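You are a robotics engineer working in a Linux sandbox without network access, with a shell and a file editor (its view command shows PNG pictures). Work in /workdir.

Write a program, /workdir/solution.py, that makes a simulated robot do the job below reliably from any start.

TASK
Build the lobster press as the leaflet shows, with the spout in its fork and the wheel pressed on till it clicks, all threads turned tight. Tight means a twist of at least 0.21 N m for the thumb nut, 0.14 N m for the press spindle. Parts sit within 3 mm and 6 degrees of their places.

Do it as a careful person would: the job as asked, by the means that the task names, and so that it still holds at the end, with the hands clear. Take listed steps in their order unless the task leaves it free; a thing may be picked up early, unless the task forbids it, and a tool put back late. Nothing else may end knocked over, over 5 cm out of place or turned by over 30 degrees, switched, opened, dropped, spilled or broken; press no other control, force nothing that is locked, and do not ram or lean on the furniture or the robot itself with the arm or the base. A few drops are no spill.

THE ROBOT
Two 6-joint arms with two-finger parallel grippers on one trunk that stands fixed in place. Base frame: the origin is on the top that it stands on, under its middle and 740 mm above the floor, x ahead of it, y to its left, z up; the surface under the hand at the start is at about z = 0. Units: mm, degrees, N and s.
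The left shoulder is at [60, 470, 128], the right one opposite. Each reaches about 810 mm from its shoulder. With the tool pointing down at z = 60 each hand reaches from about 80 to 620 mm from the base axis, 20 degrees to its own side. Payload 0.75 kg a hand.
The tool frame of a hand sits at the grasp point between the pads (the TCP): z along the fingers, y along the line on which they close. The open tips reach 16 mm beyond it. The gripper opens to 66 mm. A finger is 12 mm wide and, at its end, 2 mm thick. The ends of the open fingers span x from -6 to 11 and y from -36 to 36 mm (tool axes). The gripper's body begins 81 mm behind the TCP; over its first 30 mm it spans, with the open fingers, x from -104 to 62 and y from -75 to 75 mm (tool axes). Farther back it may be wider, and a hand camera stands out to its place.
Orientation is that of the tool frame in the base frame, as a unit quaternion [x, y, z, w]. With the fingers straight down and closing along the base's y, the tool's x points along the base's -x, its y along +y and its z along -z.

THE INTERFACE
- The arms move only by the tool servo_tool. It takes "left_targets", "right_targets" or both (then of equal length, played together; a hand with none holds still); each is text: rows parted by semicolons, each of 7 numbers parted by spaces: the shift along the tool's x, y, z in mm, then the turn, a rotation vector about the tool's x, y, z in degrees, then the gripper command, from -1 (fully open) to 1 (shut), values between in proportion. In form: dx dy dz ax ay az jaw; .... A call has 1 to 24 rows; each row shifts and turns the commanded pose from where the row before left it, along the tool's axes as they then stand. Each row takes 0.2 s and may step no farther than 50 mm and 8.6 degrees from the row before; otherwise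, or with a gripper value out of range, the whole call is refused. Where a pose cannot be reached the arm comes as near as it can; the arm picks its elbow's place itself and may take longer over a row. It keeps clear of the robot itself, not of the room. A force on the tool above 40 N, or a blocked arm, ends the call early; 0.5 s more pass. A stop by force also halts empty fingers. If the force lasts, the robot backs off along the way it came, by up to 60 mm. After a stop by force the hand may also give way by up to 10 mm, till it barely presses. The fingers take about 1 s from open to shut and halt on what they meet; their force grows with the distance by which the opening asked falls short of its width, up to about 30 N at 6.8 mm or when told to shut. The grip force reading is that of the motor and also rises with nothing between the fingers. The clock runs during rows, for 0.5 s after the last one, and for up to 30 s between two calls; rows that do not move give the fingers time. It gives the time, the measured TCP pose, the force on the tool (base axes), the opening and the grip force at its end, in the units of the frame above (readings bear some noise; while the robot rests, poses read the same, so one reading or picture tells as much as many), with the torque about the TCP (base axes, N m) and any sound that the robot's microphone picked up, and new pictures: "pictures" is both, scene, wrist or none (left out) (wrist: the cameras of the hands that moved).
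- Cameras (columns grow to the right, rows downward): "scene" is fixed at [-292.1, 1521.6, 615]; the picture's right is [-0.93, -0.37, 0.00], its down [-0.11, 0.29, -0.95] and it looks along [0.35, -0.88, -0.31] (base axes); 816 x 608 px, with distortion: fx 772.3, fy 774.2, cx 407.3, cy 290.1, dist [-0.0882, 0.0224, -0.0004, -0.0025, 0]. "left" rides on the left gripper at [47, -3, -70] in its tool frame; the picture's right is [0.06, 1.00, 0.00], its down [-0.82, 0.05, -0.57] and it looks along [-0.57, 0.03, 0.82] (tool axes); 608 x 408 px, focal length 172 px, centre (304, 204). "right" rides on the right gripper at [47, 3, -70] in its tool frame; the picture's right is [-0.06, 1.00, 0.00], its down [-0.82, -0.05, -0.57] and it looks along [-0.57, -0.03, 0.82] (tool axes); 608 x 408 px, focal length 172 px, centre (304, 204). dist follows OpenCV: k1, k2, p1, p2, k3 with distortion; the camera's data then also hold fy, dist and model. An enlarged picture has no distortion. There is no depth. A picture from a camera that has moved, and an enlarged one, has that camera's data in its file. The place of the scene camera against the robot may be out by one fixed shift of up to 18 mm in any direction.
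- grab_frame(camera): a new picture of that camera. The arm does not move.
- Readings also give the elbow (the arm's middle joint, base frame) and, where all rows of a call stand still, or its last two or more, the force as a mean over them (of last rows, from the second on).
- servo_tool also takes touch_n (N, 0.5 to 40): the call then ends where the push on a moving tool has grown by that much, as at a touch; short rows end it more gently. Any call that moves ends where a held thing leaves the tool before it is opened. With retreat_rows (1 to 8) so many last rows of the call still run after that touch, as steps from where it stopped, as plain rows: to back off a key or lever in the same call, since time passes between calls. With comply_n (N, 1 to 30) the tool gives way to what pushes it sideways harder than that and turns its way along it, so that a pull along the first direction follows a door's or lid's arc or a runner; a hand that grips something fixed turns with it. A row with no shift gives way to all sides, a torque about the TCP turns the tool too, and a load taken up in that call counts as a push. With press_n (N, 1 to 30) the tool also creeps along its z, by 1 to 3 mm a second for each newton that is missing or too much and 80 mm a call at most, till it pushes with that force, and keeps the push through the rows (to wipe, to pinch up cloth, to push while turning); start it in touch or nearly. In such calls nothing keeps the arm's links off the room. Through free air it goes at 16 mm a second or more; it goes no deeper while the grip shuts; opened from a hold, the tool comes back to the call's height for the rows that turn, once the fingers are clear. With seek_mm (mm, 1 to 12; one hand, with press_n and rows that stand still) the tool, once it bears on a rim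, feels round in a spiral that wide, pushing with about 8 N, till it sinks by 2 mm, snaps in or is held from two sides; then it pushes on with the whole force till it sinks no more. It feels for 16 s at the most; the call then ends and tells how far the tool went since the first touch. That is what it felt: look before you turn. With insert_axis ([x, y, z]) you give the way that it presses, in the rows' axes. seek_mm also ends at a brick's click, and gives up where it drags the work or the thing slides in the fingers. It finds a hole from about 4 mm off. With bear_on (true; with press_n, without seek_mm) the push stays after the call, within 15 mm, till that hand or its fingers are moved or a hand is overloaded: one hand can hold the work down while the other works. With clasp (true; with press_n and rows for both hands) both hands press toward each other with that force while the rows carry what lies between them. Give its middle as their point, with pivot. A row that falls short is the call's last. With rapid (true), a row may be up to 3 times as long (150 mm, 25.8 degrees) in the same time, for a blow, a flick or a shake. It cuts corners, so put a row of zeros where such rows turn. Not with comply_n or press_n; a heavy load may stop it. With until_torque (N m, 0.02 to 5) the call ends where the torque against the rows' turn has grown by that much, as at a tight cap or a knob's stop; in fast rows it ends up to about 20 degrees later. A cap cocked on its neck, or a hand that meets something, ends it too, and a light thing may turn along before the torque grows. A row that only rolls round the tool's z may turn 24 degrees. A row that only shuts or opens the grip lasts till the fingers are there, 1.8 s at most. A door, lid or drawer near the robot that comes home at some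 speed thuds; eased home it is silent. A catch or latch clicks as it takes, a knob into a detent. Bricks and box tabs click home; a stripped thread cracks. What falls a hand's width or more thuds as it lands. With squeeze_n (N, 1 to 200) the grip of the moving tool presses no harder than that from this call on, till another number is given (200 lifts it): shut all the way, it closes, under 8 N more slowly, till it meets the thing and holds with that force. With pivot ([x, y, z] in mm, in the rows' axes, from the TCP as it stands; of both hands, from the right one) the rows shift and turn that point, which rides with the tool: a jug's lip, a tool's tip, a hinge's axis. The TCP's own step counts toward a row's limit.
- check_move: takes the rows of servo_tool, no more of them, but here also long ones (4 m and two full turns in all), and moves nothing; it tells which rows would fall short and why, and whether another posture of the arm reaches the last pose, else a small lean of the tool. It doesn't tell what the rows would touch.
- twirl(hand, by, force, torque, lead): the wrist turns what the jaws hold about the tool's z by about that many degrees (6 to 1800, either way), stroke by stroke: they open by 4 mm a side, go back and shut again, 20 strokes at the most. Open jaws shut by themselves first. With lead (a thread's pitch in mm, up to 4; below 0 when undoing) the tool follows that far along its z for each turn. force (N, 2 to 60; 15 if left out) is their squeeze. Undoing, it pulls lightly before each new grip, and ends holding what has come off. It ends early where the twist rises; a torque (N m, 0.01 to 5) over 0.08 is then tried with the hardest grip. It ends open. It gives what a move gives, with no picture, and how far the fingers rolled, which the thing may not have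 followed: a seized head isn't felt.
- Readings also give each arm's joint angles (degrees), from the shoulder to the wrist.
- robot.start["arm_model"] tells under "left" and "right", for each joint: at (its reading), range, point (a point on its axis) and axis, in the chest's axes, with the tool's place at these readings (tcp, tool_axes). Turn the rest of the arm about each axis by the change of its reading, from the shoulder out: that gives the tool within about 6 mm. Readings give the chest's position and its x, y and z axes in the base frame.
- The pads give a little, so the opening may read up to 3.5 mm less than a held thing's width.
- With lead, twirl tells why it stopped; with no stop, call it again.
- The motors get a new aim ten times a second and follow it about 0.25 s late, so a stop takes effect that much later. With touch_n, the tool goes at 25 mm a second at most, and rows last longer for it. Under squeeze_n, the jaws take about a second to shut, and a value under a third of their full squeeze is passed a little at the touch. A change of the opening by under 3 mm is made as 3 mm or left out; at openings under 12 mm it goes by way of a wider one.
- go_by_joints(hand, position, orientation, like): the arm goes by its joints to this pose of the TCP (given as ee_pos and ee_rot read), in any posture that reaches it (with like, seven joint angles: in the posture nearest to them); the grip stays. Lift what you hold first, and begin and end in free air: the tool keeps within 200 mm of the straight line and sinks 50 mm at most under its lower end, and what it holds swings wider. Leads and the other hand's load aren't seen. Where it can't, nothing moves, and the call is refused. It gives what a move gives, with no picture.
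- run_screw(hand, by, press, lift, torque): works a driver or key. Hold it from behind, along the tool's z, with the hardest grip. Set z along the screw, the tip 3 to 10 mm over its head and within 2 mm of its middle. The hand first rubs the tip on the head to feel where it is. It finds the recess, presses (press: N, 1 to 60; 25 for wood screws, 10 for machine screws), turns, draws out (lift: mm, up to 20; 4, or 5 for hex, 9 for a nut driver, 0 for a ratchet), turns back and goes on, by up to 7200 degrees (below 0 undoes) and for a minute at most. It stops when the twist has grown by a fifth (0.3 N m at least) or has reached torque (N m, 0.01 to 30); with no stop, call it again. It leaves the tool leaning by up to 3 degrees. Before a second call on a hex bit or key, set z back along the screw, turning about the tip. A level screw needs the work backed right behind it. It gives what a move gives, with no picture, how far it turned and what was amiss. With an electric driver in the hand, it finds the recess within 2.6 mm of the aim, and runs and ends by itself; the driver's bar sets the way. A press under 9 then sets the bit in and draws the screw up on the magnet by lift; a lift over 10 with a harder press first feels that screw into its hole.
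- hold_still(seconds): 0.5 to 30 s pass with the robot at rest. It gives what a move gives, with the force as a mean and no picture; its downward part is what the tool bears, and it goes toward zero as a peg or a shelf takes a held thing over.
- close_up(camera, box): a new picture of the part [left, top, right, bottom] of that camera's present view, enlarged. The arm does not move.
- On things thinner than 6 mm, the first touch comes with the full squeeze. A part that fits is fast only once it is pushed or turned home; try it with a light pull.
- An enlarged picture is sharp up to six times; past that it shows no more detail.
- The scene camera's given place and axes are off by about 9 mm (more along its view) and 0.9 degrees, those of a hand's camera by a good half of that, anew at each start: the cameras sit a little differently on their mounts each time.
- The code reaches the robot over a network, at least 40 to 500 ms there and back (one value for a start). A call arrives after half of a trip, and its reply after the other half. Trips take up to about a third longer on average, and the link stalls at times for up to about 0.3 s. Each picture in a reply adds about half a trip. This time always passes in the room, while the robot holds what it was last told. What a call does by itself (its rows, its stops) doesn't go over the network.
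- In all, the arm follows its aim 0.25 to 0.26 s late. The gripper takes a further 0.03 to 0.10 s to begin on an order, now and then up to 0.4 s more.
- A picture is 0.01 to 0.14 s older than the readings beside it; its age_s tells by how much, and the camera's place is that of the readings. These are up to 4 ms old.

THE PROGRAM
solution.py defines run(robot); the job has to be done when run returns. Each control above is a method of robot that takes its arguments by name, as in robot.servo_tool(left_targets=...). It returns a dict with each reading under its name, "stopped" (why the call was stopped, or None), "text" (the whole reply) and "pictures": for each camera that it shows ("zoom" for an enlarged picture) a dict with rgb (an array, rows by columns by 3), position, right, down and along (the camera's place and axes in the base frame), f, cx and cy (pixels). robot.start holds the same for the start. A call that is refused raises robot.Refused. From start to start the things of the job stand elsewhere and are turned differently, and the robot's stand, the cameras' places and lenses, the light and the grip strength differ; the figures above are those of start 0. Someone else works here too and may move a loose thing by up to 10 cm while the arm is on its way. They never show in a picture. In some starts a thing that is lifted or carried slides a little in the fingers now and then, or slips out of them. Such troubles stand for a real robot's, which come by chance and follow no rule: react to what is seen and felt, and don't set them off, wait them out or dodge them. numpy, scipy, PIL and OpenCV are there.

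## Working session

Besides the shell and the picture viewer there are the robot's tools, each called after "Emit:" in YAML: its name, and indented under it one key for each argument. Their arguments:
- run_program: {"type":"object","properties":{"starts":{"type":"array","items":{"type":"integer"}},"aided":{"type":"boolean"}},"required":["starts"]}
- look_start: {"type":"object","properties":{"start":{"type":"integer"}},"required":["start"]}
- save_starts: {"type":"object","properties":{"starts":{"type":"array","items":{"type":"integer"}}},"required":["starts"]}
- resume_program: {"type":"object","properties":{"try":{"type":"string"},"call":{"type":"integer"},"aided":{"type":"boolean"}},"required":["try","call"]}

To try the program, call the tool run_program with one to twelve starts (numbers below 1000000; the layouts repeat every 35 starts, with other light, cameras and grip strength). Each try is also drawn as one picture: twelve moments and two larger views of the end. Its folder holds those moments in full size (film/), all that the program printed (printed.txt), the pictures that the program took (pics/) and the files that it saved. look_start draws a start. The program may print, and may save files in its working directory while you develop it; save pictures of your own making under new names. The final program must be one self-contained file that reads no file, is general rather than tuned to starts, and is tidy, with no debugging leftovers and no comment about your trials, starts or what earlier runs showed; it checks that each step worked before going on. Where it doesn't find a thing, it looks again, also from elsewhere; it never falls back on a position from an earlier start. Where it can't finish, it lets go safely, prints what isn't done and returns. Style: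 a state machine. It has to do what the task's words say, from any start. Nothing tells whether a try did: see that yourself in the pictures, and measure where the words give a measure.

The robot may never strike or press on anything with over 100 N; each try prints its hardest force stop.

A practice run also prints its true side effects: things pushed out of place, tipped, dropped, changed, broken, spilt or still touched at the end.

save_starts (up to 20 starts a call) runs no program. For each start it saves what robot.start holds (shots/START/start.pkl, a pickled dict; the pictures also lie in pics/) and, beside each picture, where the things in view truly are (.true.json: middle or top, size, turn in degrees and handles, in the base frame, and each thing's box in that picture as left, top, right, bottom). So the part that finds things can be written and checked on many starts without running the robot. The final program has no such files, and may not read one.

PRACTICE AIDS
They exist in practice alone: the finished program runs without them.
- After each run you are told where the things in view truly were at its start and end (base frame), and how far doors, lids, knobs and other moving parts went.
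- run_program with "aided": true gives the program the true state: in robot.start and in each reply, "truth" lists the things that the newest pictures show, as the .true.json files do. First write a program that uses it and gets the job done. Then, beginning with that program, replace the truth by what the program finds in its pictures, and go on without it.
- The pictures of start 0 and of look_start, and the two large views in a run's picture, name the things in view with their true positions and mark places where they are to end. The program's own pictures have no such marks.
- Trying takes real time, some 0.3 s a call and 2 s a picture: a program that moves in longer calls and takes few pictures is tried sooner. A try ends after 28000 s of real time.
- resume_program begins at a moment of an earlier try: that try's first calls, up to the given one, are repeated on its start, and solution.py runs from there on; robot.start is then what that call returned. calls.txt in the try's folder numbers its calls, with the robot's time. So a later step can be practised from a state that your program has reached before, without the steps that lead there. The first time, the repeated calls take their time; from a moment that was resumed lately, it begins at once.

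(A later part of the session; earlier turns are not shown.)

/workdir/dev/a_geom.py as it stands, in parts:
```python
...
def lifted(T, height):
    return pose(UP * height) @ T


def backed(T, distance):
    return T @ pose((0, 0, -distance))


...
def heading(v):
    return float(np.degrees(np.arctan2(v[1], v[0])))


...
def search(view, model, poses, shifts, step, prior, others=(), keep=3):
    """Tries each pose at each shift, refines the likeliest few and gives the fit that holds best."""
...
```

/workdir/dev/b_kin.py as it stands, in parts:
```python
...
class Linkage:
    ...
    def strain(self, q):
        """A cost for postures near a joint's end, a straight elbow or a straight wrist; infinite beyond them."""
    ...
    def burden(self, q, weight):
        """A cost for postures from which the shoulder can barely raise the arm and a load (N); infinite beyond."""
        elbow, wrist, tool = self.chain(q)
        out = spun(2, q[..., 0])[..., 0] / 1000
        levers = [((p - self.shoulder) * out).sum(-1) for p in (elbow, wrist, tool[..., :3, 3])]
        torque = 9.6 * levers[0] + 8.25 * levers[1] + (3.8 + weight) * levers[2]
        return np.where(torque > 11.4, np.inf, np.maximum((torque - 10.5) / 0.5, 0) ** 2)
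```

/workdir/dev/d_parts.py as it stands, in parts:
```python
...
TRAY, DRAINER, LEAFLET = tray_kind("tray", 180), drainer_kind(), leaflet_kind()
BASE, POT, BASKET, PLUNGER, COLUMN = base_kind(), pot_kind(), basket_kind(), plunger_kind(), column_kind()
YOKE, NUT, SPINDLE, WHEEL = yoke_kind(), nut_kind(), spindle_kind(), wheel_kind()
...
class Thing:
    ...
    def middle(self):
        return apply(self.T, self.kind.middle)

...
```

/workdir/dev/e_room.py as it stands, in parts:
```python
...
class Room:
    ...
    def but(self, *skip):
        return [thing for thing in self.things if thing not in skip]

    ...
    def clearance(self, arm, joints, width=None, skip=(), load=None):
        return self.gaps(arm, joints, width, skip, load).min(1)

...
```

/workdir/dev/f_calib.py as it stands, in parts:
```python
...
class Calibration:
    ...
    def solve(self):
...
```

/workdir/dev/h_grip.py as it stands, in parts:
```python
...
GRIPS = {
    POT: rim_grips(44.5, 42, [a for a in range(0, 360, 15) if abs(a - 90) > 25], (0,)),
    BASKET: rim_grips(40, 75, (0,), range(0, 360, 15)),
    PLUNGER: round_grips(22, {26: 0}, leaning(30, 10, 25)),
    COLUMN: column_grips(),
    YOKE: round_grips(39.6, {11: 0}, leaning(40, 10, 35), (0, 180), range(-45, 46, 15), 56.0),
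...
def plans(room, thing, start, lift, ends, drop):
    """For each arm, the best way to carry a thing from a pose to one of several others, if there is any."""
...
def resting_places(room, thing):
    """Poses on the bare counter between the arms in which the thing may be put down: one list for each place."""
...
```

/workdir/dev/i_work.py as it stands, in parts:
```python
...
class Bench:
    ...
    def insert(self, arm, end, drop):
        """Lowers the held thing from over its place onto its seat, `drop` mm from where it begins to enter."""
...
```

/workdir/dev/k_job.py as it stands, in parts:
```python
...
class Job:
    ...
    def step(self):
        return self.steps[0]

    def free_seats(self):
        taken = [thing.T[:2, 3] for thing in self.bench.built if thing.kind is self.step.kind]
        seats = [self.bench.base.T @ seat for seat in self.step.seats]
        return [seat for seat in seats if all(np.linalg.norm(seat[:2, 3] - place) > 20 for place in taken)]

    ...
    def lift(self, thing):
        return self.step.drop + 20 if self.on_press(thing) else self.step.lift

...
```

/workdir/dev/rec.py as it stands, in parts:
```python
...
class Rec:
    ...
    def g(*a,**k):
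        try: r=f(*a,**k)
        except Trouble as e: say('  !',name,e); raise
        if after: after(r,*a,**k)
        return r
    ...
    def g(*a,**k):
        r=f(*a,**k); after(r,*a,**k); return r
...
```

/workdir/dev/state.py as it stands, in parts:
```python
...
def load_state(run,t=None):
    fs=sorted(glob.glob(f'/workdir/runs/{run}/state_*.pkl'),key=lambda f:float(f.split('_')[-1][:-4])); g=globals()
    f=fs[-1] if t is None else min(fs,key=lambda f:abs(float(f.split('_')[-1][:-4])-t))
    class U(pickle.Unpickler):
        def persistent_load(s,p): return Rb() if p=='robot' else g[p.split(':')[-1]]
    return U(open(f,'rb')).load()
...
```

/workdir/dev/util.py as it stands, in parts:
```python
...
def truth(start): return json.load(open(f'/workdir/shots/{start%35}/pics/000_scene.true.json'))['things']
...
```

```bash
cd /workdir/dev; cat k_job.py hooks.py rec.py truthroom.py x1.py b.sh lg.sh calls.py carries.py fits.py state.py fake.py
```

```text
from j_screw import *


# ------------------------------------------------------------------ the job

class Step:
    """A part's turn in the leaflet: where it comes to rest on the base, how far it slides down to there once it has
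    entered, and how far it has to be lifted from where it lay."""

    def __init__(self, kind, height, drop, lift, places=(0,)):
        self.kind, self.drop, self.lift = kind, drop, lift
        self.seats = [pose((x, 0, height)) for x in places]


RODS = (-ROD_SPAN, ROD_SPAN)
STEPS = [Step(POT, 22, 12, 40), Step(BASKET, 26, 58, 30), Step(PLUNGER, 90, 20, 30),
         *[Step(COLUMN, 22, 162, 50, RODS)] * 2, Step(YOKE, 157, 27, 30),
         *[Step(NUT, 180, 4, 25, RODS)] * 2, Step(SPINDLE, 145, 34, 35), Step(WHEEL, 199, 14, 30)]


class Job:
    """The state machine: each state does one thing, checks it and gives the next state; None ends the job."""

    PATIENCE = 9

    def __init__(self, robot):
        self.robot = robot
        self.room = Room([Arm(robot, name) for name in ("left", "right")])
        self.bench = Bench(self.room, Thing(BASE, np.eye(4)))
        self.lookout = Lookout(self.room)
        self.steps, self.unsorted, self.failures = list(STEPS), [], 0
        self.begin_step()

    def begin_step(self):
        self.thing = self.arm = self.plan = self.seat = self.screwing = None
        self.failures, self.detours, self.doubts, self.fast = 0, 0, 0, False
        self.room.mishaps = []
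        for arm in self.room.arms:
            arm.clicks = 0

    @property
    def step(self):
        return self.steps[0]

    def free_seats(self):
        taken = [thing.T[:2, 3] for thing in self.bench.built if thing.kind is self.step.kind]
        seats = [self.bench.base.T @ seat for seat in self.step.seats]
        return [seat for seat in seats if all(np.linalg.norm(seat[:2, 3] - place) > 20 for place in taken)]

    def nearest_seat(self, point):
        return min(self.free_seats(), key=lambda seat: np.linalg.norm(seat[:2, 3] - point[:2]))

    def on_press(self, thing):
        offset = thing.T[:3, 3] - self.nearest_seat(thing.middle)[:3, 3]
        return np.hypot(*offset[:2]) < 45 and offset[2] > -20

    def run(self):
        state = self.calibrate
        while state:
            try:
                state = state()
            except (Trouble, self.robot.Refused) as trouble:
                print(f"{state.__name__}: {trouble}")
                state = self.after_trouble(state)

    def after_trouble(self, state):
        self.failures += 1
        if state == self.finish:
            return self.finish if self.failures < self.PATIENCE + 3 else None
        if state == self.give_up:
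            return self.finish
        if self.failures > self.PATIENCE:
            return self.give_up
        if state in (self.calibrate, self.survey, self.pick_out, self.review):
            return state
        if self.arm:
            self.room.mishaps.append(self.arm.tool)
        return self.recover

    def calibrate(self):
        self.bench.base.T = upright((300, 70 + (0, 0, -170, 170)[self.failures % 4], 0))
        Calibration(self.room, self.bench.base).run()
        self.room.things.append(self.bench.base)
        return self.survey

    def survey(self):
        self.unsorted = self.lookout.survey((0, 25, -25)[self.failures % 3])
        return self.pick_out

    def pick_out(self):
        while self.unsorted:
            self.lookout.pick_out(*self.unsorted.pop(0))
        self.begin_step()
        return self.choose

    def choose(self):
        """Plans the next leg of a part of this step's kind."""
        if any(thing.kind is self.step.kind for thing in self.room.missing):
            return self.find
        loose = [thing for thing in self.room.but(*self.bench.built) if thing.kind is self.step.kind]
        routes = [route(self.room, thing, self.lift(thing), self.free_seats(), self.step.drop, 2.5 + 5 * self.detours)
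                  for thing in loose]
        (_, self.plan), self.thing = min(zip(routes, loose), key=lambda option: option[0][0])
        if self.plan is None:
            raise Trouble(f"neither hand can get at the {self.step.kind.name}")
        self.arm = self.plan.arm
        return self.take

    def lift(self, thing):
        return self.step.drop + 20 if self.on_press(thing) else self.step.lift

    def find(self):
        """Looks for a missing part, on its seat first if it was last seen near there."""
        step = self.step
        self.thing = thing = next(thing for thing in self.room.missing if thing.kind is step.kind)
        seat = self.nearest_seat(thing.middle)
        if self.on_press(thing):
            sunk = THREADS[step.kind].travel - self.screwing.left() if self.screwing else 0
            self.lookout.pinpoint(thing, apply(seat, step.kind.middle), seat[2, 3] + np.array([-sunk, 10]))
        if thing in self.room.missing:
            self.lookout.find(thing, self.bench.base)
        offset = thing.T[:3, 3] - seat[:3, 3]
        if np.hypot(*offset[:2]) > 5 or not -15 < offset[2] < 4 or thing.tilt > 7:
            self.screwing = None
            return self.choose
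        if step.kind in THREADS:
            self.screwing = self.screwing or Screwing(self.room, thing)
            self.seat = self.seat if self.seat is not None and apart(self.seat, seat)[0] < 20 else seat
            return self.tighten
        self.seat, self.arm = seat, self.lookout.nearest_arm(thing.middle)
        return self.choose if self.doubts or (step.kind is WHEEL and not self.fast) else self.check

    def take(self):
        if not self.bench.reach_for(self.thing, self.plan):
            self.failures += 0.5
            return self.choose if self.failures <= self.PATIENCE else self.give_up
        self.bench.take(self.thing, self.plan, self.lift(self.thing))
        return self.carry if self.plan.direct else self.set_down

    def carry(self):
        """Takes the held part to its seat and lowers it there."""
        arm, drop = self.arm, self.step.drop
        for _ in range(3):
            shift, degrees = apart(inverse(arm.load.T), self.plan.grip)
            if shift > 5 or degrees > 7 or self.room.mishaps:
                self.plan.grip, self.plan.end = inverse(arm.load.T), best_end(self.room, arm, self.free_seats(), drop)
            if self.plan.end is None:
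                return self.set_down
            hover = lifted(self.plan.end @ inverse(arm.load.T), drop + HOVER)
            self.room.use(arm)
            self.room.travel(arm, hover)
            self.bench.inspect(arm)
            if max(apart(hover, lifted(self.plan.end @ inverse(arm.load.T), drop + HOVER))) < 8:
                break
        self.seat = self.nearest_seat(self.plan.end[:3, 3])
        self.bench.insert(arm, self.plan.end, drop)
        return self.fasten

    def set_down(self):
        """Puts the held part on the counter, to be taken anew."""
        end = None if self.plan.direct else self.plan.end
        for poses in resting_places(self.room, self.thing) if end is None else ():
            end = best_end(self.room, self.arm, poses, 0) if end is None else end
        if end is None:
            raise Trouble(f"there is no place to put the {self.thing.kind.name} down")
        self.room.use(self.arm)
        self.bench.put_down(self.arm, end)
        self.detours += 1
        return self.choose

    def fasten(self):
        """Presses the wheel home or starts a thread, and lets go."""
        if self.step.kind in THREADS:
            self.screwing = Screwing(self.room, self.thing)
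            self.screwing.start(self.arm, self.seat)
            return self.tighten
        if self.step.kind is WHEEL:
            self.bench.press_home(self.arm)
            self.fast = True
        self.bench.release(self.arm)
        return self.check

    def tighten(self):
        self.thing.T = self.seat
        try:
            self.screwing.tighten(self.seat)
        finally:
            self.arm = self.screwing.arm
        self.fast = self.screwing.left() < 1.5
        self.seat = lifted(self.seat, -self.screwing.thread.travel)
        return self.check

    def check(self):
        """Takes a part as built if it is felt to be fast, or shows on its seat from one of two sides."""
        thing, bench = self.thing, self.bench
        thing.T = self.seat
        if not (self.fast or bench.shows_seated(self.arm.look(thing.surroundings), thing) or any(
                bench.shows_seated(view, thing)
                for view in self.room.watch(self.arm, thing.middle, around(thing.middle, 110, 110), 270, 30, 25))):
            self.doubts += 1
            raise Trouble(f"the {thing.kind.name} does not show on its seat")
        bench.built.append(thing)
        self.steps.pop(0)
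        self.begin_step()
        return self.choose if self.steps else self.review

    def recover(self):
        """Frees the hand and looks where the press is; a part that the hand no longer holds is searched for."""
        arm = self.arm or self.lookout.nearest_arm(self.bench.base.middle)
        self.bench.retreat(arm)
        if self.thing and not arm.load:
            self.room.lose(self.thing)
        if self.bench.base.distance(arm.tool[:3, 3] * [1, 1, 0]) < 100:
            self.bench.follow_press(next(other for other in (arm, *self.room.arms) if not other.load))
        if arm.load:
            arm.load.mishaps += 1
            return self.carry if self.plan.direct and arm.load.mishaps < 3 else self.set_down
        return self.choose

    def review(self):
        self.bench.follow_press(self.lookout.nearest_arm(self.bench.base.middle))
        print("The press is built.")
        return self.finish

    def give_up(self):
        print("Not done:", ", ".join(step.kind.name for step in self.steps) or "the last look at the press")
        if self.arm:
            self.bench.retreat(self.arm)
            if self.arm.load:
                self.set_down()
        return self.finish

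    def finish(self):
        """Takes both hands clear, and empty."""
        for arm in sorted(self.room.arms, key=lambda arm: arm is not self.arm):
            if arm.load:
                arm.feel(lifted(arm.tool, -arm.tool[2, 3]), 6)
                arm.let_go()
                self.bench.retreat(arm)
            self.room.park(arm)


def run(robot):
    Job(robot).run()
def hook(robot):
    def srch(fit,view,model,poses,shifts,step,prior,others=(),keep=3):
        LAST['fit']=fit; name=sys._getframe(2).f_code.co_name
        if name!='add':
            overlay(view,model,fit.T,others,f'{robot.n:03d}{name[0]} {name} {fit.share:.2f}/{fit.count}')
            with open('fits.pkl','ab') as f: pickle.dump(dict(n=robot.n,name=name,T=fit.T,camera=view.camera,tool=view.tool,width=view.arm.width,kind=next((k.name for k in GRIPS if k.model is model),'group')),f)
    wrapfn('search',srch)
    wrapfn('grade',lambda g,*a:LAST.update(grade=g))
    wrapfn('hunt',lambda r,views,kind,*a:say(f'  #{robot.n} hunt',kind.name,' | '.join(f'{g:.2f} {t.middle.round()} t{t.tilt:.0f}' for g,t in r[:2]),tr(r[0][1]) if r else ''))
    def tr(th):
        c=[t for t in KNOWN.values() if NAME.get(t['name']) is th.kind]
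        if not c: return ''
        t=min(c,key=lambda t:np.linalg.norm(th.middle-t['centre'])); return f"TRUE-est {(np.array(t['centre'])-th.middle).round(1)} tilt {t['tilt']}/{th.tilt:.0f}"+('' if t['n']==robot.n else ' (old)')
    fs=lambda:f"share {LAST['fit'].share:.2f}/{LAST['fit'].count}"
    F=lambda a:np.array(robot.last[a.name+'_contact_force'])
    trace(Bench,'recheck',lambda r,b,a,th:say(f'  #{robot.n} recheck',fs(),f"grade {LAST['grade']:.2f}",tr(th)))
    f0=Bench.find_in_hand
    def fih(b,a,*x):
        old=a.load.T; r=f0(b,a,*x); h=a.load
        say(f'  #{robot.n} in hand w {a.width:.1f} share {r:.2f}/{LAST["fit"].count} moved',sixs(gap(old,h.T)),tr(h.thing)); return r
    Bench.find_in_hand=fih
    trace(Bench,'register',lambda r,b,v,p,*a:say(f'  #{robot.n} register',fs(),(apply(r,p)-p).round(1)))
    trace(Bench,'lower',lambda r,b,a,goal,*x,**k:say(f'  #{robot.n} lower left {r:.1f}',sixs(gap(goal,a.tool)),'F',F(a),'w',a.width))
    trace(Bench,'shows_seated',lambda r,b,v,th:say(f'  #{robot.n} seated',r,fs(),f"grade {LAST['grade']:.2f}",sixs(gap(th.T,LAST['fit'].T)),tr(th)))
    trace(Bench,'follow_press',lambda r,b,a:say(f'  #{robot.n} follow_press',fs(),tr(b.base)))
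    trace(Bench,'take',lambda r,b,th,pl,lift:None)
    trace(Screwing,'nip',lambda r,s,last:say(f'  #{robot.n} nip {r:.2f} turned {s.turned:.0f} left {s.left():.1f}'))
    trace(Screwing,'longest_strokes',lambda r,s:say(f'  #{robot.n} strokes {r[0].name} lean {angle(r[1][:3,2],-UP):.0f} span {r[3]-r[2]} turned {s.turned:.0f}'))
    def cal(r,c):
        say(f'  #{robot.n} cal views {len(c.views)} shares {min(v.share for v in c.views):.2f} resid {max(apart(v.camera@v.base,c.base.T)[0] for v in c.views):.1f}',tr(c.base),f'yaw {heading(c.base.T[:3,0]):.1f}')
    trace(Calibration,'polish',cal)
    def rt(r,room,th,*a):
        c,p=r; say('  route',f'{c:.1f}',*((p.arm.name,'direct' if p.direct else f'via {p.end[:2,3].round()}',f'lean {angle((th.T@p.grip)[:3,2],-UP):.0f}->{angle((p.end@p.grip)[:3,2],-UP):.0f}') if p else ()))
    wrapfn('route',rt)
    LAST['tr']=tr
def devrun(job,state):
    robot=job.robot; t0=time.process_time()
    while state:
        name=state.__name__; robot.tag=name
        if name in ('choose','carry','tighten','fasten','survey','recover'): job.state=name; checkpoint(robot,job,name)
        say(f'{name.upper()} {job.steps[0].kind.name if job.steps else ""} #{robot.n} t {robot.t:.0f} cpu {time.process_time()-t0:.0f}')
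        if STOP(job,name): say('dev stop'); return
        try: state=state()
        except (Trouble,robot.Refused) as e:
            say(f'!! TROUBLE #{robot.n} {name}: {e}'); print(f'{name}: {e}'); state=job.after_trouble(state)
    say(f'END #{robot.n} t {robot.t:.0f} cpu {time.process_time()-t0:.0f}')
STOP=lambda job,name:False
def run(robot):
    robot=Rec(robot); hook(robot)
    try:
        job=restore(robot)
        if job: devrun(job,getattr(job,job.state))
        else: job=Job(robot); devrun(job,job.calibrate)
    except Exception: say('!! CRASH',traceback.format_exc()); print(traceback.format_exc()[-400:])
import pickle, time, sys, traceback
np.set_printoptions(precision=2, suppress=True, linewidth=200)
LOG=open('dev.txt','w') if __name__!='x' else None
def say(*a): print(*a,file=LOG); LOG.flush()
KNOWN={}
class Rec:
    def __init__(s,robot):
        s.tag=''; s.r=robot; s.start=robot.start; s.Refused=robot.Refused; s.n=0; s.t=0; s.f=open('log.pkl','wb'); s.put('start',{},robot.start)
    def put(s,n,k,r):
        d={k:v for k,v in r.items() if k!='pictures'}; s.t=r.get('time',s.t)
        d['pictures']={c:{a:(b if a!='rgb' else cv2.imencode('.png',np.asarray(b))[1].tobytes()) for a,b in p.items()} for c,p in r.get('pictures',{}).items()}; d['real']=time.time(); d['tag']=s.tag
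        pickle.dump((n,k,d),s.f); s.f.flush()
        if 'left_ee_pos' in r: s.last=r
        if r.get('truth'):
            s.truth=r['truth']; seen={}
            for t in r['truth']:
                if isinstance(t,dict): i=seen[t['name']]=seen.get(t['name'],-1)+1; KNOWN[t['name'],i]=dict(t,n=s.n)
        for l in r.get('text','').split('\n'):
            if l.startswith('heard'): say('   #',s.n,l[:100])
        if r.get('stopped') and 'touch' not in r['stopped'][:60]: say('   #',s.n,'STOP',r['stopped'][:110])
    def __getattr__(s,n):
        if n.startswith('_') or n=='truth': raise AttributeError(n)
        def f(**k):
            r=getattr(s.r,n)(**k); s.n+=1; s.put(n,k,r); return r
        return f
import os, glob
START=int(os.getcwd().split('start')[-1]) if 'start' in os.getcwd() else int(sys.argv[1]) if len(sys.argv)>1 and sys.argv[1].isdigit() else 0
def _ids():
    return {id(v):k for k,v in globals().items() if isinstance(v,(Kind,Grips))}
def checkpoint(robot,obj,name):
    ids=_ids()
    class P(pickle.Pickler):
        def persistent_id(s,o):
            if o is robot: return 'robot'
            if isinstance(o,type) and o.__name__ in CLASSES: return 'class:'+o.__name__
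            return ids.get(id(o))
        def reducer_override(s,o):
            if type(o).__name__ in CLASSES and not isinstance(o,type) and id(o) not in ids:
                d={k:v for k,v in o.__dict__.items() if k not in ('reply','maps')}
                return (object.__new__,(type(o),),d)
            return NotImplemented
    with open(f'state_{robot.t:.2f}.pkl','wb') as f: P(f).dump(obj)
def restore(robot):
    g=G
    class U(pickle.Unpickler):
        def persistent_load(s,p): return robot if p=='robot' else g[p.split(':')[-1]]
    files=glob.glob(f'/workdir/runs/*_start{START}/state_*.pkl'); t=robot.start['time']
    if t<1: return None
    best=min(files,key=lambda f:(round(abs(float(f.split('_')[-1][:-4])-t),1),-os.path.getmtime(f))); say('restore',best,t)
    return U(open(best,'rb')).load()
G=globals()
CLASSES={k for k,v in list(G.items()) if isinstance(v,type) and v.__module__==Arm.__module__}
def sixs(d): return '['+' '.join(f'{v:.1f}' for v in np.r_[d[:3],np.degrees(d[3:])])+']'
def trace(cls,name,after=None):
    f=getattr(cls,name)
    def g(*a,**k):
        try: r=f(*a,**k)
        except Trouble as e: say('  !',name,e); raise
        if after: after(r,*a,**k)
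        return r
    setattr(cls,name,g)
def wrapfn(name,after):
    f=G[name]
    def g(*a,**k):
        r=f(*a,**k); after(r,*a,**k); return r
    G[name]=g
LAST={}
def overlay(view,model,T,others,name):
    im=view.rgb[:,:,::-1].copy(); _,_,px,nr=view.outline(model,T,others)
    for p in px: cv2.circle(im,(int(p[0]*16),int(p[1]*16)),14,(0,255,0),-1,cv2.LINE_AA,4)
    cv2.putText(im,name,(3,16),0,0.55,(0,255,255),2); os.makedirs('fit',exist_ok=True); cv2.imwrite(f'fit/{name.split()[0]}.jpg',im)
NAME={'lobster press leaflet':LEAFLET,'pot tray':TRAY,'peg drainer':DRAINER,'juice pot':POT,'shell basket':BASKET,'plunger':PLUNGER,'hand wheel':WHEEL,'column':COLUMN,'yoke':YOKE,'press spindle':SPINDLE,'thumb nut':NUT,'press base':BASE}
def true_things(start):
    import json
    out=[]
    for t in json.load(open(f'/workdir/shots/{start%35}/pics/000_scene.true.json'))['things']:
        k=NAME.get(t['name'])
        if k is None: continue
        R=about(UP,t['yaw']); c=np.array(t['centre'])
        if k is SPINDLE and t['tilt']>45: R=SPIN.get(start%35,1)
        if k is SPINDLE and t['tilt']>45: R=about(UP,t['yaw']+90*R)@about((0,1,0),t['tilt'])
        T=pose(c-R@k.middle,R)
        if k in (BASE,TRAY,DRAINER,LEAFLET): T[:3,3]=[*c[:2],0]
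        out.append(Thing(k,T))
    return out
SPIN={}
STOP=lambda job,name:job.robot.t>1900 or job.failures>5
#!/bin/bash
cd /workdir; python3 dev/mk.py $(ls dev/[a-z]_*.py | grep -v '/t_' | sed 's/dev\///; s/\.py//') rec truthroom hooks $@ && python3 -m pyflakes solution.py 2>/dev/null | grep -v "imported but unused\|redefinition"; python3 -c "import ast;ast.parse(open('/workdir/solution.py').read())"
#!/bin/bash
# lg.sh RUN from to : dev.txt between call numbers
awk -v a=$2 -v b=$3 '{ if (match($0,/# ?[0-9]+/)) { s=substr($0,RSTART+1,RLENGTH-1); n=s+0 } if (n>=a && n<=b) print }' /workdir/runs/$1/dev.txt | grep -v "changed by as much" | sed 's/  */ /g; s/ cpu [0-9]*//; s/TRUE-est/T/' | cut -c1-${4:-150}
import sys; sys.path.insert(0,'/workdir/dev')
from util import *
log=readlog(sys.argv[1]); a,b=map(int,sys.argv[2].split('-')); std=('time','left_','right_','chest','hardest','stops so far','left joints','right joints')
for i,(n,k,r) in enumerate(log):
    if a<=i<=b:
        h='left' if 'left_targets' in k or k.get('hand')=='left' else 'right'
        if n in('close_up','grab_frame'): print(i,n,[ (t['name'],t['centre'],t['tilt']) for t in r.get('truth',[]) if len(sys.argv)>3 and sys.argv[3] in t['name']]); continue
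        rows=len(k.get(h+'_targets','').split(';')); o={x:y for x,y in k.items() if 'targets' not in x}
        print(i,n[:5],h[0],rows,o or '',f"t{r['time']:.1f}",r[h+'_ee_pos'],'w',r[h+'_gripper_width'],'g',r[h+'_grip_force'],'F',r[h+'_contact_force'],'M',r[h+'_wrist_torque'],' / '.join(l[:230] for l in r['text'].split('\n') if not l.startswith(std)))
import sys,re,glob,collections
# per carry: in-hand, register, lower
D=collections.defaultdict(list)
for f in sorted(glob.glob(f'/workdir/runs/{sys.argv[1]}_start*/dev.txt')):
    s=f.split('start')[1].split('/')[0]; cur=None
    for l in open(f):
        m=re.match(r'([A-Z_]+) (\w+) #(\d+)',l)
        if m and m[1]!='TROUBLE':
            cur=None
            if m[1]=='CARRY': cur=[f'{s}#{m[3]}']; D[m[2]].append(cur)
        elif cur is not None:
            if 'register' in l: cur.append('R'+re.sub(r'\s+',' ',l.split('share ')[1].strip()))
            if 'lower left' in l: cur.append('L'+l.split('left ')[1].split()[0])
            if 'in hand' in l: cur.append('h'+l.split('share ')[1][2:4]+'t'+(l.split('tilt ')[1].split()[0] if 'tilt' in l else ''))
            if 'TROUBLE' in l: cur.append('!'+l.split(': ')[1][:28].strip())
for k,v in D.items():
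    if len(sys.argv)<3 or k in sys.argv[2:]:
        print(k); [print('  ',' '.join(c)) for c in v]
import sys,glob; sys.path.insert(0,'/workdir/dev')
from util import *
run,cols,sc=sys.argv[1],int(sys.argv[2]),float(sys.argv[3]); sel=sys.argv[4:]
F=sorted(glob.glob(f'/workdir/runs/{run}/fit/*.jpg')); n=lambda f:int(os.path.basename(f)[:3])
F=[f for f in F if not sel or str(n(f)) in sel or any('-' in s and int(s.split('-')[0])<=n(f)<=int(s.split('-')[1]) for s in sel)]
grid([cv2.resize(cv2.imread(f),None,fx=sc,fy=sc,interpolation=cv2.INTER_AREA if sc<1 else cv2.INTER_CUBIC) for f in F],cols,'/workdir/v/a.png')
import sys,glob,os; sys.path.insert(0,'/workdir/dev')
from util import *
from k_job import *
exec(open('/workdir/dev/truthroom.py').read())
class Rb: pass
def load_state(run,t=None):
    fs=sorted(glob.glob(f'/workdir/runs/{run}/state_*.pkl'),key=lambda f:float(f.split('_')[-1][:-4])); g=globals()
    f=fs[-1] if t is None else min(fs,key=lambda f:abs(float(f.split('_')[-1][:-4])-t))
    class U(pickle.Unpickler):
        def persistent_load(s,p): return Rb() if p=='robot' else g[p.split(':')[-1]]
    return U(open(f,'rb')).load()
def runs(n): return sorted((os.path.basename(d) for d in glob.glob(f'/workdir/runs/{n}_start*')),key=lambda r:int(r.split('start')[1]))
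if __name__=='__main__':
  for r in runs(sys.argv[1]):
    s=int(r.split('start')[1]); j=load_state(r); out=[]; worst=0
    for th in j.room.things[1:]:
        t=min((t for t in truth(s) if NAME.get(t['name']) is th.kind),key=lambda t:np.linalg.norm(th.middle-t['centre']),default=None)
        if t is None: out.append('no truth for '+th.kind.name); continue
        e=t['centre']-th.middle; y=wrap((heading(th.T[:3,0])-t['yaw'])*360/th.kind.period)*th.kind.period/360 if th.kind.period>60 else wrap(heading(th.T[:3,0])-t['yaw']) if th.kind is POT else 0
        if np.linalg.norm(e[:2])>11 or abs(e[2])>4.5 and th.kind is not LEAFLET or abs(th.tilt-t['tilt'])>4 or abs(y)>4: out.append(f"{th.kind.name} {e.round()} tilt {t['tilt']}/{th.tilt:.0f} yaw {y:.0f}")
    print(s,len(j.room.things),'MISSING '+str([t.kind.name for t in j.room.missing]) if j.room.missing else '',' | '.join(out))
"""kinematic stand-in robot with perfect eyes, for catching coding errors: python3 dev/fake.py START [fault rate]"""
import sys,os,pickle,numpy as np
from scipy.spatial.transform import Rotation as Ro
sys.path.insert(0,'/workdir/dev'); import a_geom as g, b_kin as bk
class Fake:
    class Refused(Exception): pass
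    def __init__(s,n):
        s.start=pickle.load(open(f'/workdir/shots/{n}/start.pkl','rb')); s.t=0; s.st=dict(s.start); s.w=0
        s.k={h:bk.Linkage(s.start['arm_model'][h],np.array([0,0,128.])) for h in('left','right')}; s.T={h:k.forward(k.first) for h,k in s.k.items()}
        cam=lambda p:g.pose(p['position'],np.column_stack([p['right'],p['down'],p['along']]))
        s.m={h:g.inverse(s.T[h])@cam(s.start['pictures'][h]) for h in s.k}; s.q={h:k.first for h,k in s.k.items()}
    def servo_tool(s,**k):
        for h in s.k:
            if h+'_targets' in k:
                rows=k[h+'_targets'].split(';'); assert len(rows)<=24
                for r in rows:
                    v=np.array(r.split(),float); assert np.linalg.norm(v[:3])<=50 and (np.linalg.norm(v[3:6])<=8.6 or (abs(v[3:5]).max()<1e-9 and abs(v[5])<=24)) and abs(v[6])<=1,v
                    s.T[h]=s.T[h]@g.pose(v[:3],g.turn(np.radians(v[3:6]))); s.t+=.2; a=s.k[h].solve(s.T[h]); P=np.radians([0.14, 0.66, 0.44, 0.18, 0.2, 0.24]); s.q[h]=np.clip(s.q[h],a-P,a+P)
                T=s.k[h].forward(s.q[h]); j=np.zeros(7); j[s.k[h].JOINTS]=np.degrees(s.q[h]*s.k[h].signs)
                tq=[0,0,0.4*(s.job.screwing is not None and s.job.screwing.left()<0.01)]
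                s.st.update({h+'_ee_pos':T[:3,3],h+'_ee_rot':Ro.from_matrix(T[:3,:3]).as_quat(),h+'_joint angles':j,h+'_gripper_width':max(33*(1-v[6]),S.GRIPS[s.job.steps[0].kind].width if s.job.steps else 0),h+'_wrist_torque':tq})
        s.t+=.75; slip=np.random.rand()<RATE and any(a.load for a in s.job.room.arms)
        return dict(s.st,time=s.t,stopped="the held thing left the tool" if slip else None,text="heard: snap" if k.get('press_n',0)>15 else "",pictures={})
    def pic(s,h):
        C=s.k[h].forward(s.q[h])@s.m[h]; return dict(s.start['pictures'][h],position=C[:3,3],right=C[:3,0],down=C[:3,1],along=C[:3,2])
    def grab_frame(s,camera): s.t+=.5; return dict(pictures={camera:s.pic(camera)})
    def close_up(s,camera,box): s.t+=.5; return dict(pictures={"zoom":s.pic(camera)})
if __name__=='__main__':
    n=int(sys.argv[1]); RATE=float(sys.argv[2]) if len(sys.argv)>2 else 0; np.random.seed(n)
    os.makedirs(f'/tmp/fake{n}',exist_ok=True); os.chdir(f'/tmp/fake{n}'); sys.path.insert(0,'/workdir'); import solution as S
    world=S.true_things(n); fk=Fake(n); B=[t for t in world if t.kind is S.BASE][0]
    S.search=lambda view,model,poses,*a,**k: S.Fit(poses[len(poses)//2],.9,200,np.zeros((6,6)),np.zeros(6)); S.grade=lambda *a:.6
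    def add(c,v,*a): c.base.T=B.T; v.base=S.inverse(v.camera)@B.T; v.share=.9; c.views.append(v)
    S.Calibration.add=add; S.Calibration.polish=lambda c:None; S.Calibration.find_mount=lambda *a:None; S.overlay=lambda *a:None; S.checkpoint=lambda *a:None; S.explain=lambda *a:None
    def hunt(views,kind,rests,region,others,prior):
        return [(.6,S.Thing(kind,t.T)) for t in world if t.kind is kind and not any(o.kind is kind and S.apart(o.T,t.T)[0]<20 for o in others) and not any(o is t for o in used)]
    used=[]; S.hunt=hunt; ji=S.Job.__init__
    def init(j,r): fk.job=j; ji(j,r)
    S.Job.__init__=init; chk=S.Job.check
    def check(j):
        k=j.thing.kind; r=chk(j); used.append(min((t for t in world if t.kind is k and t not in used),key=lambda t:-min([S.apart(o.T,t.T)[0] for o in j.room.but(*j.bench.built) if o.kind is k] or [0]))); return r
    check.__name__='check'; S.Job.check=check
    S.run(fk); print(open('dev.txt').read() if '-v' in sys.argv else ''.join(l for l in open('dev.txt') if l[:2] in ('!!','EN') or 'Trace' in l or 'Error' in l or 'File' in l))
```

```bash
cd /workdir; dev/lg.sh 036_start12 350 402 170; python3 dev/calls.py 036_start12 356-366 nut | cut -c1-260
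```

```text
 #351 nip 0.34 turned 2352 left 0.0
CHECK nut #355 t 631
CHOOSE nut #355 t 631
 route 4.3 right via [370. 0.] lean 0->0
TAKE nut #355 t 631
 #359 recheck share 0.72/107 grade 0.60 T [-3.1 -0.5 1.4] tilt 0/0
 ! take the fingers missed the nut
!! TROUBLE #365 take: the fingers missed the nut
RECOVER nut #365 t 648
CHOOSE nut #368 t 654
FIND nut #368 t 654
 #370 hunt nut 0.63 [ 274. -178. 14.] t5 | 0.00 [ 377. -226. 18.] t1 T [-4.1 -1.4 4.2] tilt 0/5
 #370 hunt nut 0.42 [ 274. -180. 17.] t90 | 0.38 [ 273. -180. 17.] t90 T [-3.7 1. 1.5] tilt 0/90
 #374 hunt nut 0.57 [ 274. -178. 16.] t1 | 0.01 [ 247. -181. 14.] t2 T [-3.5 -1.2 2.2] tilt 0/1
 #374 hunt nut 0.30 [ 276. -177. 10.] t89 | 0.29 [ 280. -177. 7.] t98 T [-5.8 -2.5 7.9] tilt 0/89
CHOOSE nut #374 t 665
 route 4.0 right via [370. 0.] lean 0->0
TAKE nut #374 t 665
 #377 recheck share 0.84/107 grade 0.67 T [-2.8 -0.7 1.7] tilt 0/0
 #383 in hand w 26.7 share 0.67/93 moved [0.8 -0.3 -0.3 -0.0 -0.1 -0.0] T [-2.6 -0.2 2.6] tilt 0/0
SET_DOWN nut #383 t 682
 #385 in hand w 26.7 share 0.73/95 moved [0.0 0.0 -0.3 0.0 -0.2 -0.0] T [-1.6 0.9 2.3] tilt 0/0
CHOOSE nut #393 t 695
 route 1.2 left direct lean 0->0
TAKE nut #393 t 695
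 #396 recheck share 0.70/105 grade 0.62 T [-0.9 -0.5 1.9] tilt 0/0
 ! take the fingers met something on their way to the nut
!! TROUBLE #400 take: the fingers met something on their way to the nut
RECOVER nut #400 t 708
356 servo l 9  t634.9 [345.9, 444.9, 280.7] w 65.7 g 0.0 F [3.2, 0.1, 0.4] M [0.01, -0.07, -0.01] 
357 servo r 24  t640.4 [258.6, -275.5, 97.8] w 65.4 g 0.0 F [0.9, 0.3, 1.4] M [-0.08, 0.14, 0.0] 
358 servo r 2  t641.3 [247.9, -269.1, 87.7] w 65.4 g 0.0 F [0.9, 0.3, 1.8] M [-0.06, 0.08, 0.03] 
359 close_up [('thumb nut', [342.0, 118.0, 185.0], 0), ('thumb nut', [250.0, -265.0, 18.0], 0)]
360 servo r 1  t642.5 [247.9, -269.2, 87.4] w 39.6 g 0.1 F [1.2, 0.6, 1.0] M [-0.06, 0.09, 0.0] 
361 servo r 2  t643.5 [248.1, -268.0, 53.2] w 39.6 g 0.0 F [0.3, 0.8, 0.8] M [-0.05, 0.1, -0.05] 
362 servo r 4 {'touch_n': 12} t645.3 [250.6, -265.1, 23.0] w 39.6 g 0.2 F [-0.1, 0.5, 2.5] M [-0.1, 0.1, -0.01] 
363 servo r 1  t646.0 [249.7, -266.6, 23.8] w 39.6 g 0.0 F [1.9, 1.9, -2.0] M [-0.08, 0.05, 0.02] 
364 servo r 1  t646.8 [249.0, -266.6, 22.3] w 39.6 g 0.1 F [-0.6, -0.4, 0.2] M [0.04, -0.05, 0.03] 
365 servo r 1  t648.2 [248.8, -267.2, 21.6] w 0.0 g 25.6 F [-1.8, -1.0, -0.8] M [0.09, -0.07, 0.0] 
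366 servo r 1  t649.3 [248.9, -267.4, 21.6] w 15.9 g 0.1 F [-1.2, -1.7, 0.0] M [0.12, -0.06, -0.01] 
```

```bash
cd /workdir; python3 dev/calls.py 036_start12 393-400 nut | cut -c1-260; echo; dev/lg.sh 036_start17 298 309 170;  python3 dev/calls.py 036_start17 302-308 nut | cut -c1-260
```

```text
393 servo r 1  t695.0 [369.9, -2.8, 84.1] w 65.7 g 0.0 F [4.6, 7.5, 0.3] M [-0.1, 0.04, 0.0] 
394 servo r 14  t698.5 [342.0, -447.4, 279.4] w 65.7 g 0.1 F [2.9, -1.0, 1.6] M [-0.01, -0.05, 0.0] 
395 servo l 15  t702.2 [371.4, 1.5, 83.7] w 65.7 g 0.2 F [-4.2, 6.1, -0.5] M [0.06, -0.03, 0.0] 
396 close_up [('thumb nut', [342.0, 118.0, 185.0], 0), ('thumb nut', [369.0, 1.0, 14.0], 0)]
397 servo l 1  t703.6 [372.6, 0.5, 83.8] w 39.6 g 0.0 F [-1.3, 1.1, 0.2] M [0.06, 0.09, -0.02] 
398 servo l 2  t704.6 [368.7, 4.7, 40.8] w 39.6 g 0.1 F [4.3, -6.6, 0.2] M [0.07, -0.03, -0.04] 
399 servo l 1  t705.3 [368.9, 4.0, 49.3] w 39.6 g 0.2 F [0.2, -1.3, -2.0] M [-0.06, -0.1, 0.02] 
400 servo l 4 {'touch_n': 12} t707.9 [369.1, 3.7, 23.9] w 39.6 g 0.1 F [0.5, -0.8, 1.4] M [0.12, 0.07, 0.0] 

CHECK yoke #298 t 513
 #299 register share 0.79/279 [0.5 0.5 0.3]
 #299 seated True share 0.81/301 grade 0.70 [0.5 -0.0 0.4 0.2 0.0 -0.0] T [-6.6 3.3 0. ] tilt 0/0
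CHOOSE nut #299 t 513
 route 3.5 right direct lean 10->10
 route 3.5 right direct lean 10->10
TAKE nut #299 t 513
 #302 recheck share 0.87/95 grade 0.63 T [-4. 3.6 1.6] tilt 0/0
 ! take the fingers missed the nut
!! TROUBLE #308 take: the fingers missed the nut
RECOVER nut #308 t 530
302 close_up [('thumb nut', [304.0, -200.0, 18.0], 0), ('thumb nut', [250.0, -265.0, 18.0], 0)]
303 servo r 1  t523.7 [317.7, -207.2, 90.6] w 39.6 g 0.2 F [0.8, 0.5, 1.3] M [-0.1, 0.03, 0.01] 
304 servo r 2  t524.7 [309.2, -205.3, 53.2] w 39.6 g 0.0 F [-0.3, 0.2, 1.3] M [-0.04, 0.05, 0.02] 
305 servo r 1  t525.6 [309.3, -203.5, 53.3] w 39.6 g 0.0 F [-1.8, -2.2, -0.7] M [0.03, -0.01, -0.02] 
306 servo r 4 {'touch_n': 12} t527.7 [308.6, -200.3, 21.8] w 39.6 g 0.0 F [0.5, 0.1, 1.0] M [-0.06, 0.04, 0.06] 
307 servo r 1  t528.5 [305.8, -202.7, 22.2] w 39.6 g 0.2 F [2.0, 2.9, -0.2] M [-0.08, 0.08, 0.02] 
308 servo r 1  t529.8 [305.6, -202.9, 22.3] w 0.0 g 26.0 F [3.1, 2.2, -0.9] M [-0.02, 0.07, -0.01] 
```

```bash
cd /workdir; dev/lg.sh 036_start14 296 402 150; dev/lg.sh 036_start17 309 322 130 | grep -v "t90\|t8[0-9]"
```

```text
 # 347 STOP stopped in row 18 (right hand): the torque grew by the amount asked; the commanded pose is now the measured on
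 #356 nip 0.37 turned 2213 left 0.0
 #361 nip 0.36 turned 2216 left 0.0
CHECK nut #365 t 647
CHOOSE nut #365 t 647
 route 3.9 left direct lean 10->10
TAKE nut #365 t 647
 #368 recheck share 0.58/96 grade 0.45 T [-1.7 0. 0.8] tilt 0/0
 #377 in hand w 29.2 share 0.73/82 moved [-2.8 1.7 1.8 -0.0 -0.0 0.0] T [-1.7 1.1 1.8] tilt 1/1
CARRY nut #377 t 668
 # 378 STOP stopped in row 4 (left hand): the force on the tool passed its limit at 40 N (the readings are from after the 
!! TROUBLE #378 carry: the left arm did not get through: stopped in row 4 (left hand): the force on the tool passed its limit at 40 N (the readings ar
RECOVER nut #378 t 670
 #383 follow_press share 0.87/684 T [-1.2 0.1 0. ] tilt 0/0
CHOOSE nut #383 t 678
FIND nut #383 t 678
 #386 hunt nut 0.56 [235. -93. 11.] t1 | 0.46 [232. -98. 34.] t5 T [-2.5 -0.2 6.9] tilt 0/1
 #386 hunt nut 0.39 [233. -93. 19.] t90 | 0.38 [234. -96. 19.] t88 T [-0.9 -0.3 -0.7] tilt 0/90
 #390 hunt nut 0.56 [234. -93. 17.] t1 | 0.00 [228. -63. 11.] t3 T [-2.3 0.3 1.4] tilt 0/1
 #390 hunt nut 0.32 [236. -93. 12.] t90 | 0.31 [234. -92. 10.] t94 T [-4. 0.4 5.8] tilt 0/90
CHOOSE nut #390 t 692
 route 2.7 left direct lean 10->10
TAKE nut #390 t 692
 #393 recheck share 0.68/97 grade 0.53 T [-1.4 -0.2 0.5] tilt 0/0
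 ! take the fingers met something on their way to the nut
!! TROUBLE #399 take: the fingers met something on their way to the nut
RECOVER nut #399 t 709
CHOOSE nut #311 t 535
FIND nut #311 t 535
 #313 hunt nut 0.49 [ 293. -262. 16.] t4 | 0.00 [ 358. -260. 18.] t1 T [-4.1 3.8 1.7] tilt 0/4
 #317 hunt nut 0.55 [ 293. -261. 17.] t2 T [-4. 3.3 1.4] tilt 0/2
CHOOSE nut #317 t 546
 route 3.5 right direct lean 10->10
 route 3.5 right direct lean 10->10
TAKE nut #317 t 546
 #319 recheck share 0.66/114 grade 0.64 T [-3.7 3.4 0.6] tilt 0/0
```

```bash
cd /workdir; python3 dev/calls.py 036_start14 366-378 nut | cut -c1-200; python3 dev/fits.py 036_start14 3 0.6 368 377 393; python3 - <<'E'
import sys; sys.path.insert(0,'/workdir/dev')
from state import *
j=load_state('036_start14',647)
for t in j.room.things[1:]:
    if t.kind in (DRAINER,NUT,SPINDLE,BASE): print(t.kind.name,t.T[:3,3].round(1),round(heading(t.T[:3,0]),1))
for t in truth(14):
    if t['name'] in('peg drainer','thumb nut','press spindle'): print(t['name'],t['centre'],t['yaw'],t['size'])
E
```

```text
366 servo r 12  t649.9 [344.0, -447.1, 278.8] w 65.9 g 0.1 F [3.0, 0.3, 1.2] M [-0.03, -0.15, 0.0] 
367 servo l 17  t654.0 [238.6, -109.9, 84.6] w 65.5 g 0.1 F [-2.7, 6.9, -0.7] M [0.16, 0.0, 0.02] 
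368 close_up [('thumb nut', [245.0, -125.0, 18.0], 0), ('thumb nut', [291.0, -6.0, 185.0], 0)]
369 servo l 1  t655.5 [239.2, -112.2, 84.8] w 39.8 g 0.0 F [-2.6, 7.5, -1.3] M [-0.12, 0.02, 0.01] 
370 servo l 2  t656.5 [242.7, -119.5, 51.6] w 39.8 g 0.1 F [0.1, -0.2, 1.4] M [0.09, -0.04, 0.03] 
371 servo l 3 {'touch_n': 12} t658.3 [244.1, -126.3, 21.0] w 39.8 g 0.1 F [0.7, -2.3, 9.7] M [0.28, -0.11, 0.09] 
372 servo l 1  t659.1 [244.0, -126.4, 21.0] w 39.8 g 0.0 F [-1.7, 2.4, -1.3] M [-0.16, -0.01, -0.02] 
373 servo l 1  t659.9 [243.8, -125.9, 21.1] w 39.8 g 0.0 F [1.7, -7.8, 0.0] M [0.05, 0.0, -0.01] 
374 servo l 1  t660.7 [243.3, -125.1, 21.1] w 39.8 g 0.1 F [3.2, -12.2, 1.3] M [0.12, -0.03, -0.01] 
375 servo l 1  t666.3 [240.7, -125.6, 21.4] w 28.9 g 33.1 F [0.7, -3.1, -2.8] M [-0.05, 0.07, -0.11] 
376 servo l 3 {'touch_n': 20} t668.0 [240.1, -123.8, 41.3] w 29.2 g 32.8 F [-2.4, 8.4, -4.5] M [-0.04, 0.16, 0.03] 
377 close_up [('thumb nut', [243.0, -125.0, 38.0], 1), ('thumb nut', [291.0, -6.0, 185.0], 0)]
378 servo l 14  t669.8 [229.6, -97.0, 23.1] w 39.8 g 0.1 F [0.4, 1.8, -0.8] M [0.1, 0.07, -0.01] stopped in row 4 (left hand): the force on the tool passed its limit at 40 N (the readings are from aft
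base [289.2  78.9   0. ] -87.5
drainer [ 364.9 -199.1   -0.5] -89.6
nut [ 245.  -124.6    4. ] -0.0
nut [293.  -6. 171.] -87.5
spindle [ 530.8 -309.1   15.4] -134.1
thumb nut [245.0, -125.0, 18.0] -9.0 [28.0, 27.0, 28.0]
thumb nut [264.0, -203.0, 18.0] -91.0 [28.0, 27.0, 28.0]
press spindle [501.0, -341.0, 15.0] -43.0 [30.0, 30.0, 80.0]
peg drainer [363.0, -200.0, 17.0] -90.0 [250.0, 270.0, 34.0]
```

View /workdir/v/a.png

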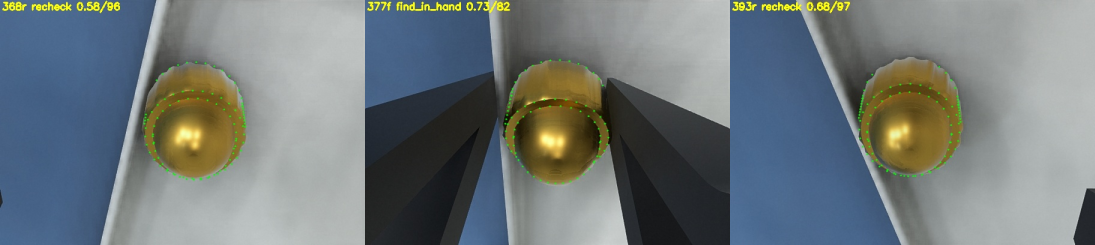

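```bash
cd /workdir; grep -h "in hand w" runs/036_start*/dev.txt | wc -l; python3 - <<'E'
import sys,re,glob,collections; sys.path.insert(0,'/workdir/dev')
D=collections.defaultdict(list)
for f in glob.glob('/workdir/runs/036_start*/dev.txt'):
    k=None
    for l in open(f):
        m=re.match(r'[A-Z_]+ (\w+) #',l)
        if m: k=m[1]
        m=re.search(r'in hand w ([\d.]+)',l)
        if m: D[k].append(float(m[1]))
for k,v in D.items(): print(k,sorted(set(v)))
from state import *
def why(j,th,lift):
    room=j.room; g=GRIPS[th.kind]; held=g.turns[None]@g.poses[:,None]; flat=(th.T@held).reshape(-1,4,4)
    for arm in room.arms:
        joints=arm.linkage.solve(np.array([flat,backed(flat,35),backed(flat,70),lifted(flat,lift)]))
        st=np.isfinite(arm.linkage.strain(joints).max(0)); bu=np.isfinite(arm.linkage.burden(joints[[0,3]],th.kind.weight).max(0)); ok=st&bu
        print(' ',arm.name,len(flat),'strain ok',st.sum(),'burden ok',ok.sum(),end=' ')
        if ok.any():
            cl=np.array([room.clearance(arm,q[ok],g.opening,(th,*room.arms))-m for q,m in zip(joints,(0,3,6))]); k=cl.min(0).argmax(); print('best clear',cl[:,k].round(1),end=' ')
            for o in room.but(th):
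                c=min(room.clearance(arm,q[ok][k:k+1],g.opening,(*room.but(o),*room.arms))[0] for q in joints[:3])
                if c<6 : print(o.kind.name,round(c,1),end=' ')
        print()
for r,kind in(('036_start22',NUT),('036_start26',NUT),('036_start12',SPINDLE)):
    ts=[float(re.search(r' t (\d+)',p)[1]) for p,l in zip(open(f'/workdir/runs/{r}/dev.txt'),list(open(f'/workdir/runs/{r}/dev.txt'))[1:]) if p.startswith('CHOOSE') and 'route inf' in l]
    j=load_state(r,ts[0])
    for th in j.room.but(*j.bench.built):
        if th.kind is kind:
            print(r,ts[0],th.middle.round(1),th.T[2,3],round(th.tilt), 'plans',len(plans(j.room,th,th.T,j.lift(th),j.free_seats(),j.step.drop)),'rests',len(resting_places(j.room,th))); why(j,th,j.lift(th))
E
```

```text
236
pot [2.1, 2.2, 2.4, 2.5, 2.7, 2.8, 3.0, 3.1, 3.6, 4.1]
basket [2.4, 2.5, 2.7, 2.8, 2.9, 3.0, 3.1]
plunger [21.0, 21.1]
column [17.4, 17.6, 18.6, 18.7, 18.8, 19.5, 19.8, 19.9, 20.0, 20.1]
yoke [37.8, 37.9, 38.1, 38.4, 38.6, 38.9, 39.6, 39.7, 39.8]
nut [25.9, 26.0, 26.1, 26.2, 26.4, 26.5, 26.6, 26.7, 26.9, 27.0, 27.1, 27.2, 27.3, 29.2]
spindle [28.7, 28.8, 28.9]
wheel [22.9, 23.0, 23.4, 23.5]
036_start22 459.0 [ 308.7 -182.4   13.8] 0.0 0 plans 0 rests 6
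  left 264 strain ok 6 burden ok 6 best clear [-34.5 -32.5 -31.9] room -29.5 base -33.0 leaflet -29.5 drainer -29.5 tray -29.5 column -34.5 column -29.5 yoke -29.5 spindle -29.5 pot -29.5 wheel -29.5 plunger -29.5 basket -29.5 
  right 264 strain ok 146 burden ok 146 best clear [-0.9 29.  34. ] room 3.7 base 3.7 leaflet 3.7 drainer -0.9 tray 3.7 column 3.7 column 3.7 yoke 3.7 spindle 3.7 pot 3.7 wheel 3.7 plunger 3.7 basket 3.7 
036_start26 684.0 [ 257.7 -286.8   17.8] 4.0 0 plans 0 rests 6
  left 264 strain ok 0 burden ok 0 
  right 264 strain ok 167 burden ok 167 best clear [-1.5 23.4  4.6] drainer -1.5 
036_start12 989.0 [494.8 -43.8  16.9] 20.44133946620547 95 plans 0 rests 6
  left 552 strain ok 73 burden ok 73 best clear [-3.1 10.2 19.4] room -3.1 base -3.1 leaflet -3.1 drainer -3.1 tray -3.1 column -3.1 column -3.1 yoke -3.1 nut -3.1 pot -3.1 wheel -3.1 plunger -3.1 basket -3.1 nut -3.1 
  right 552 strain ok 81 burden ok 81 best clear [-2.  24.4 19.5] drainer -2.0 
```

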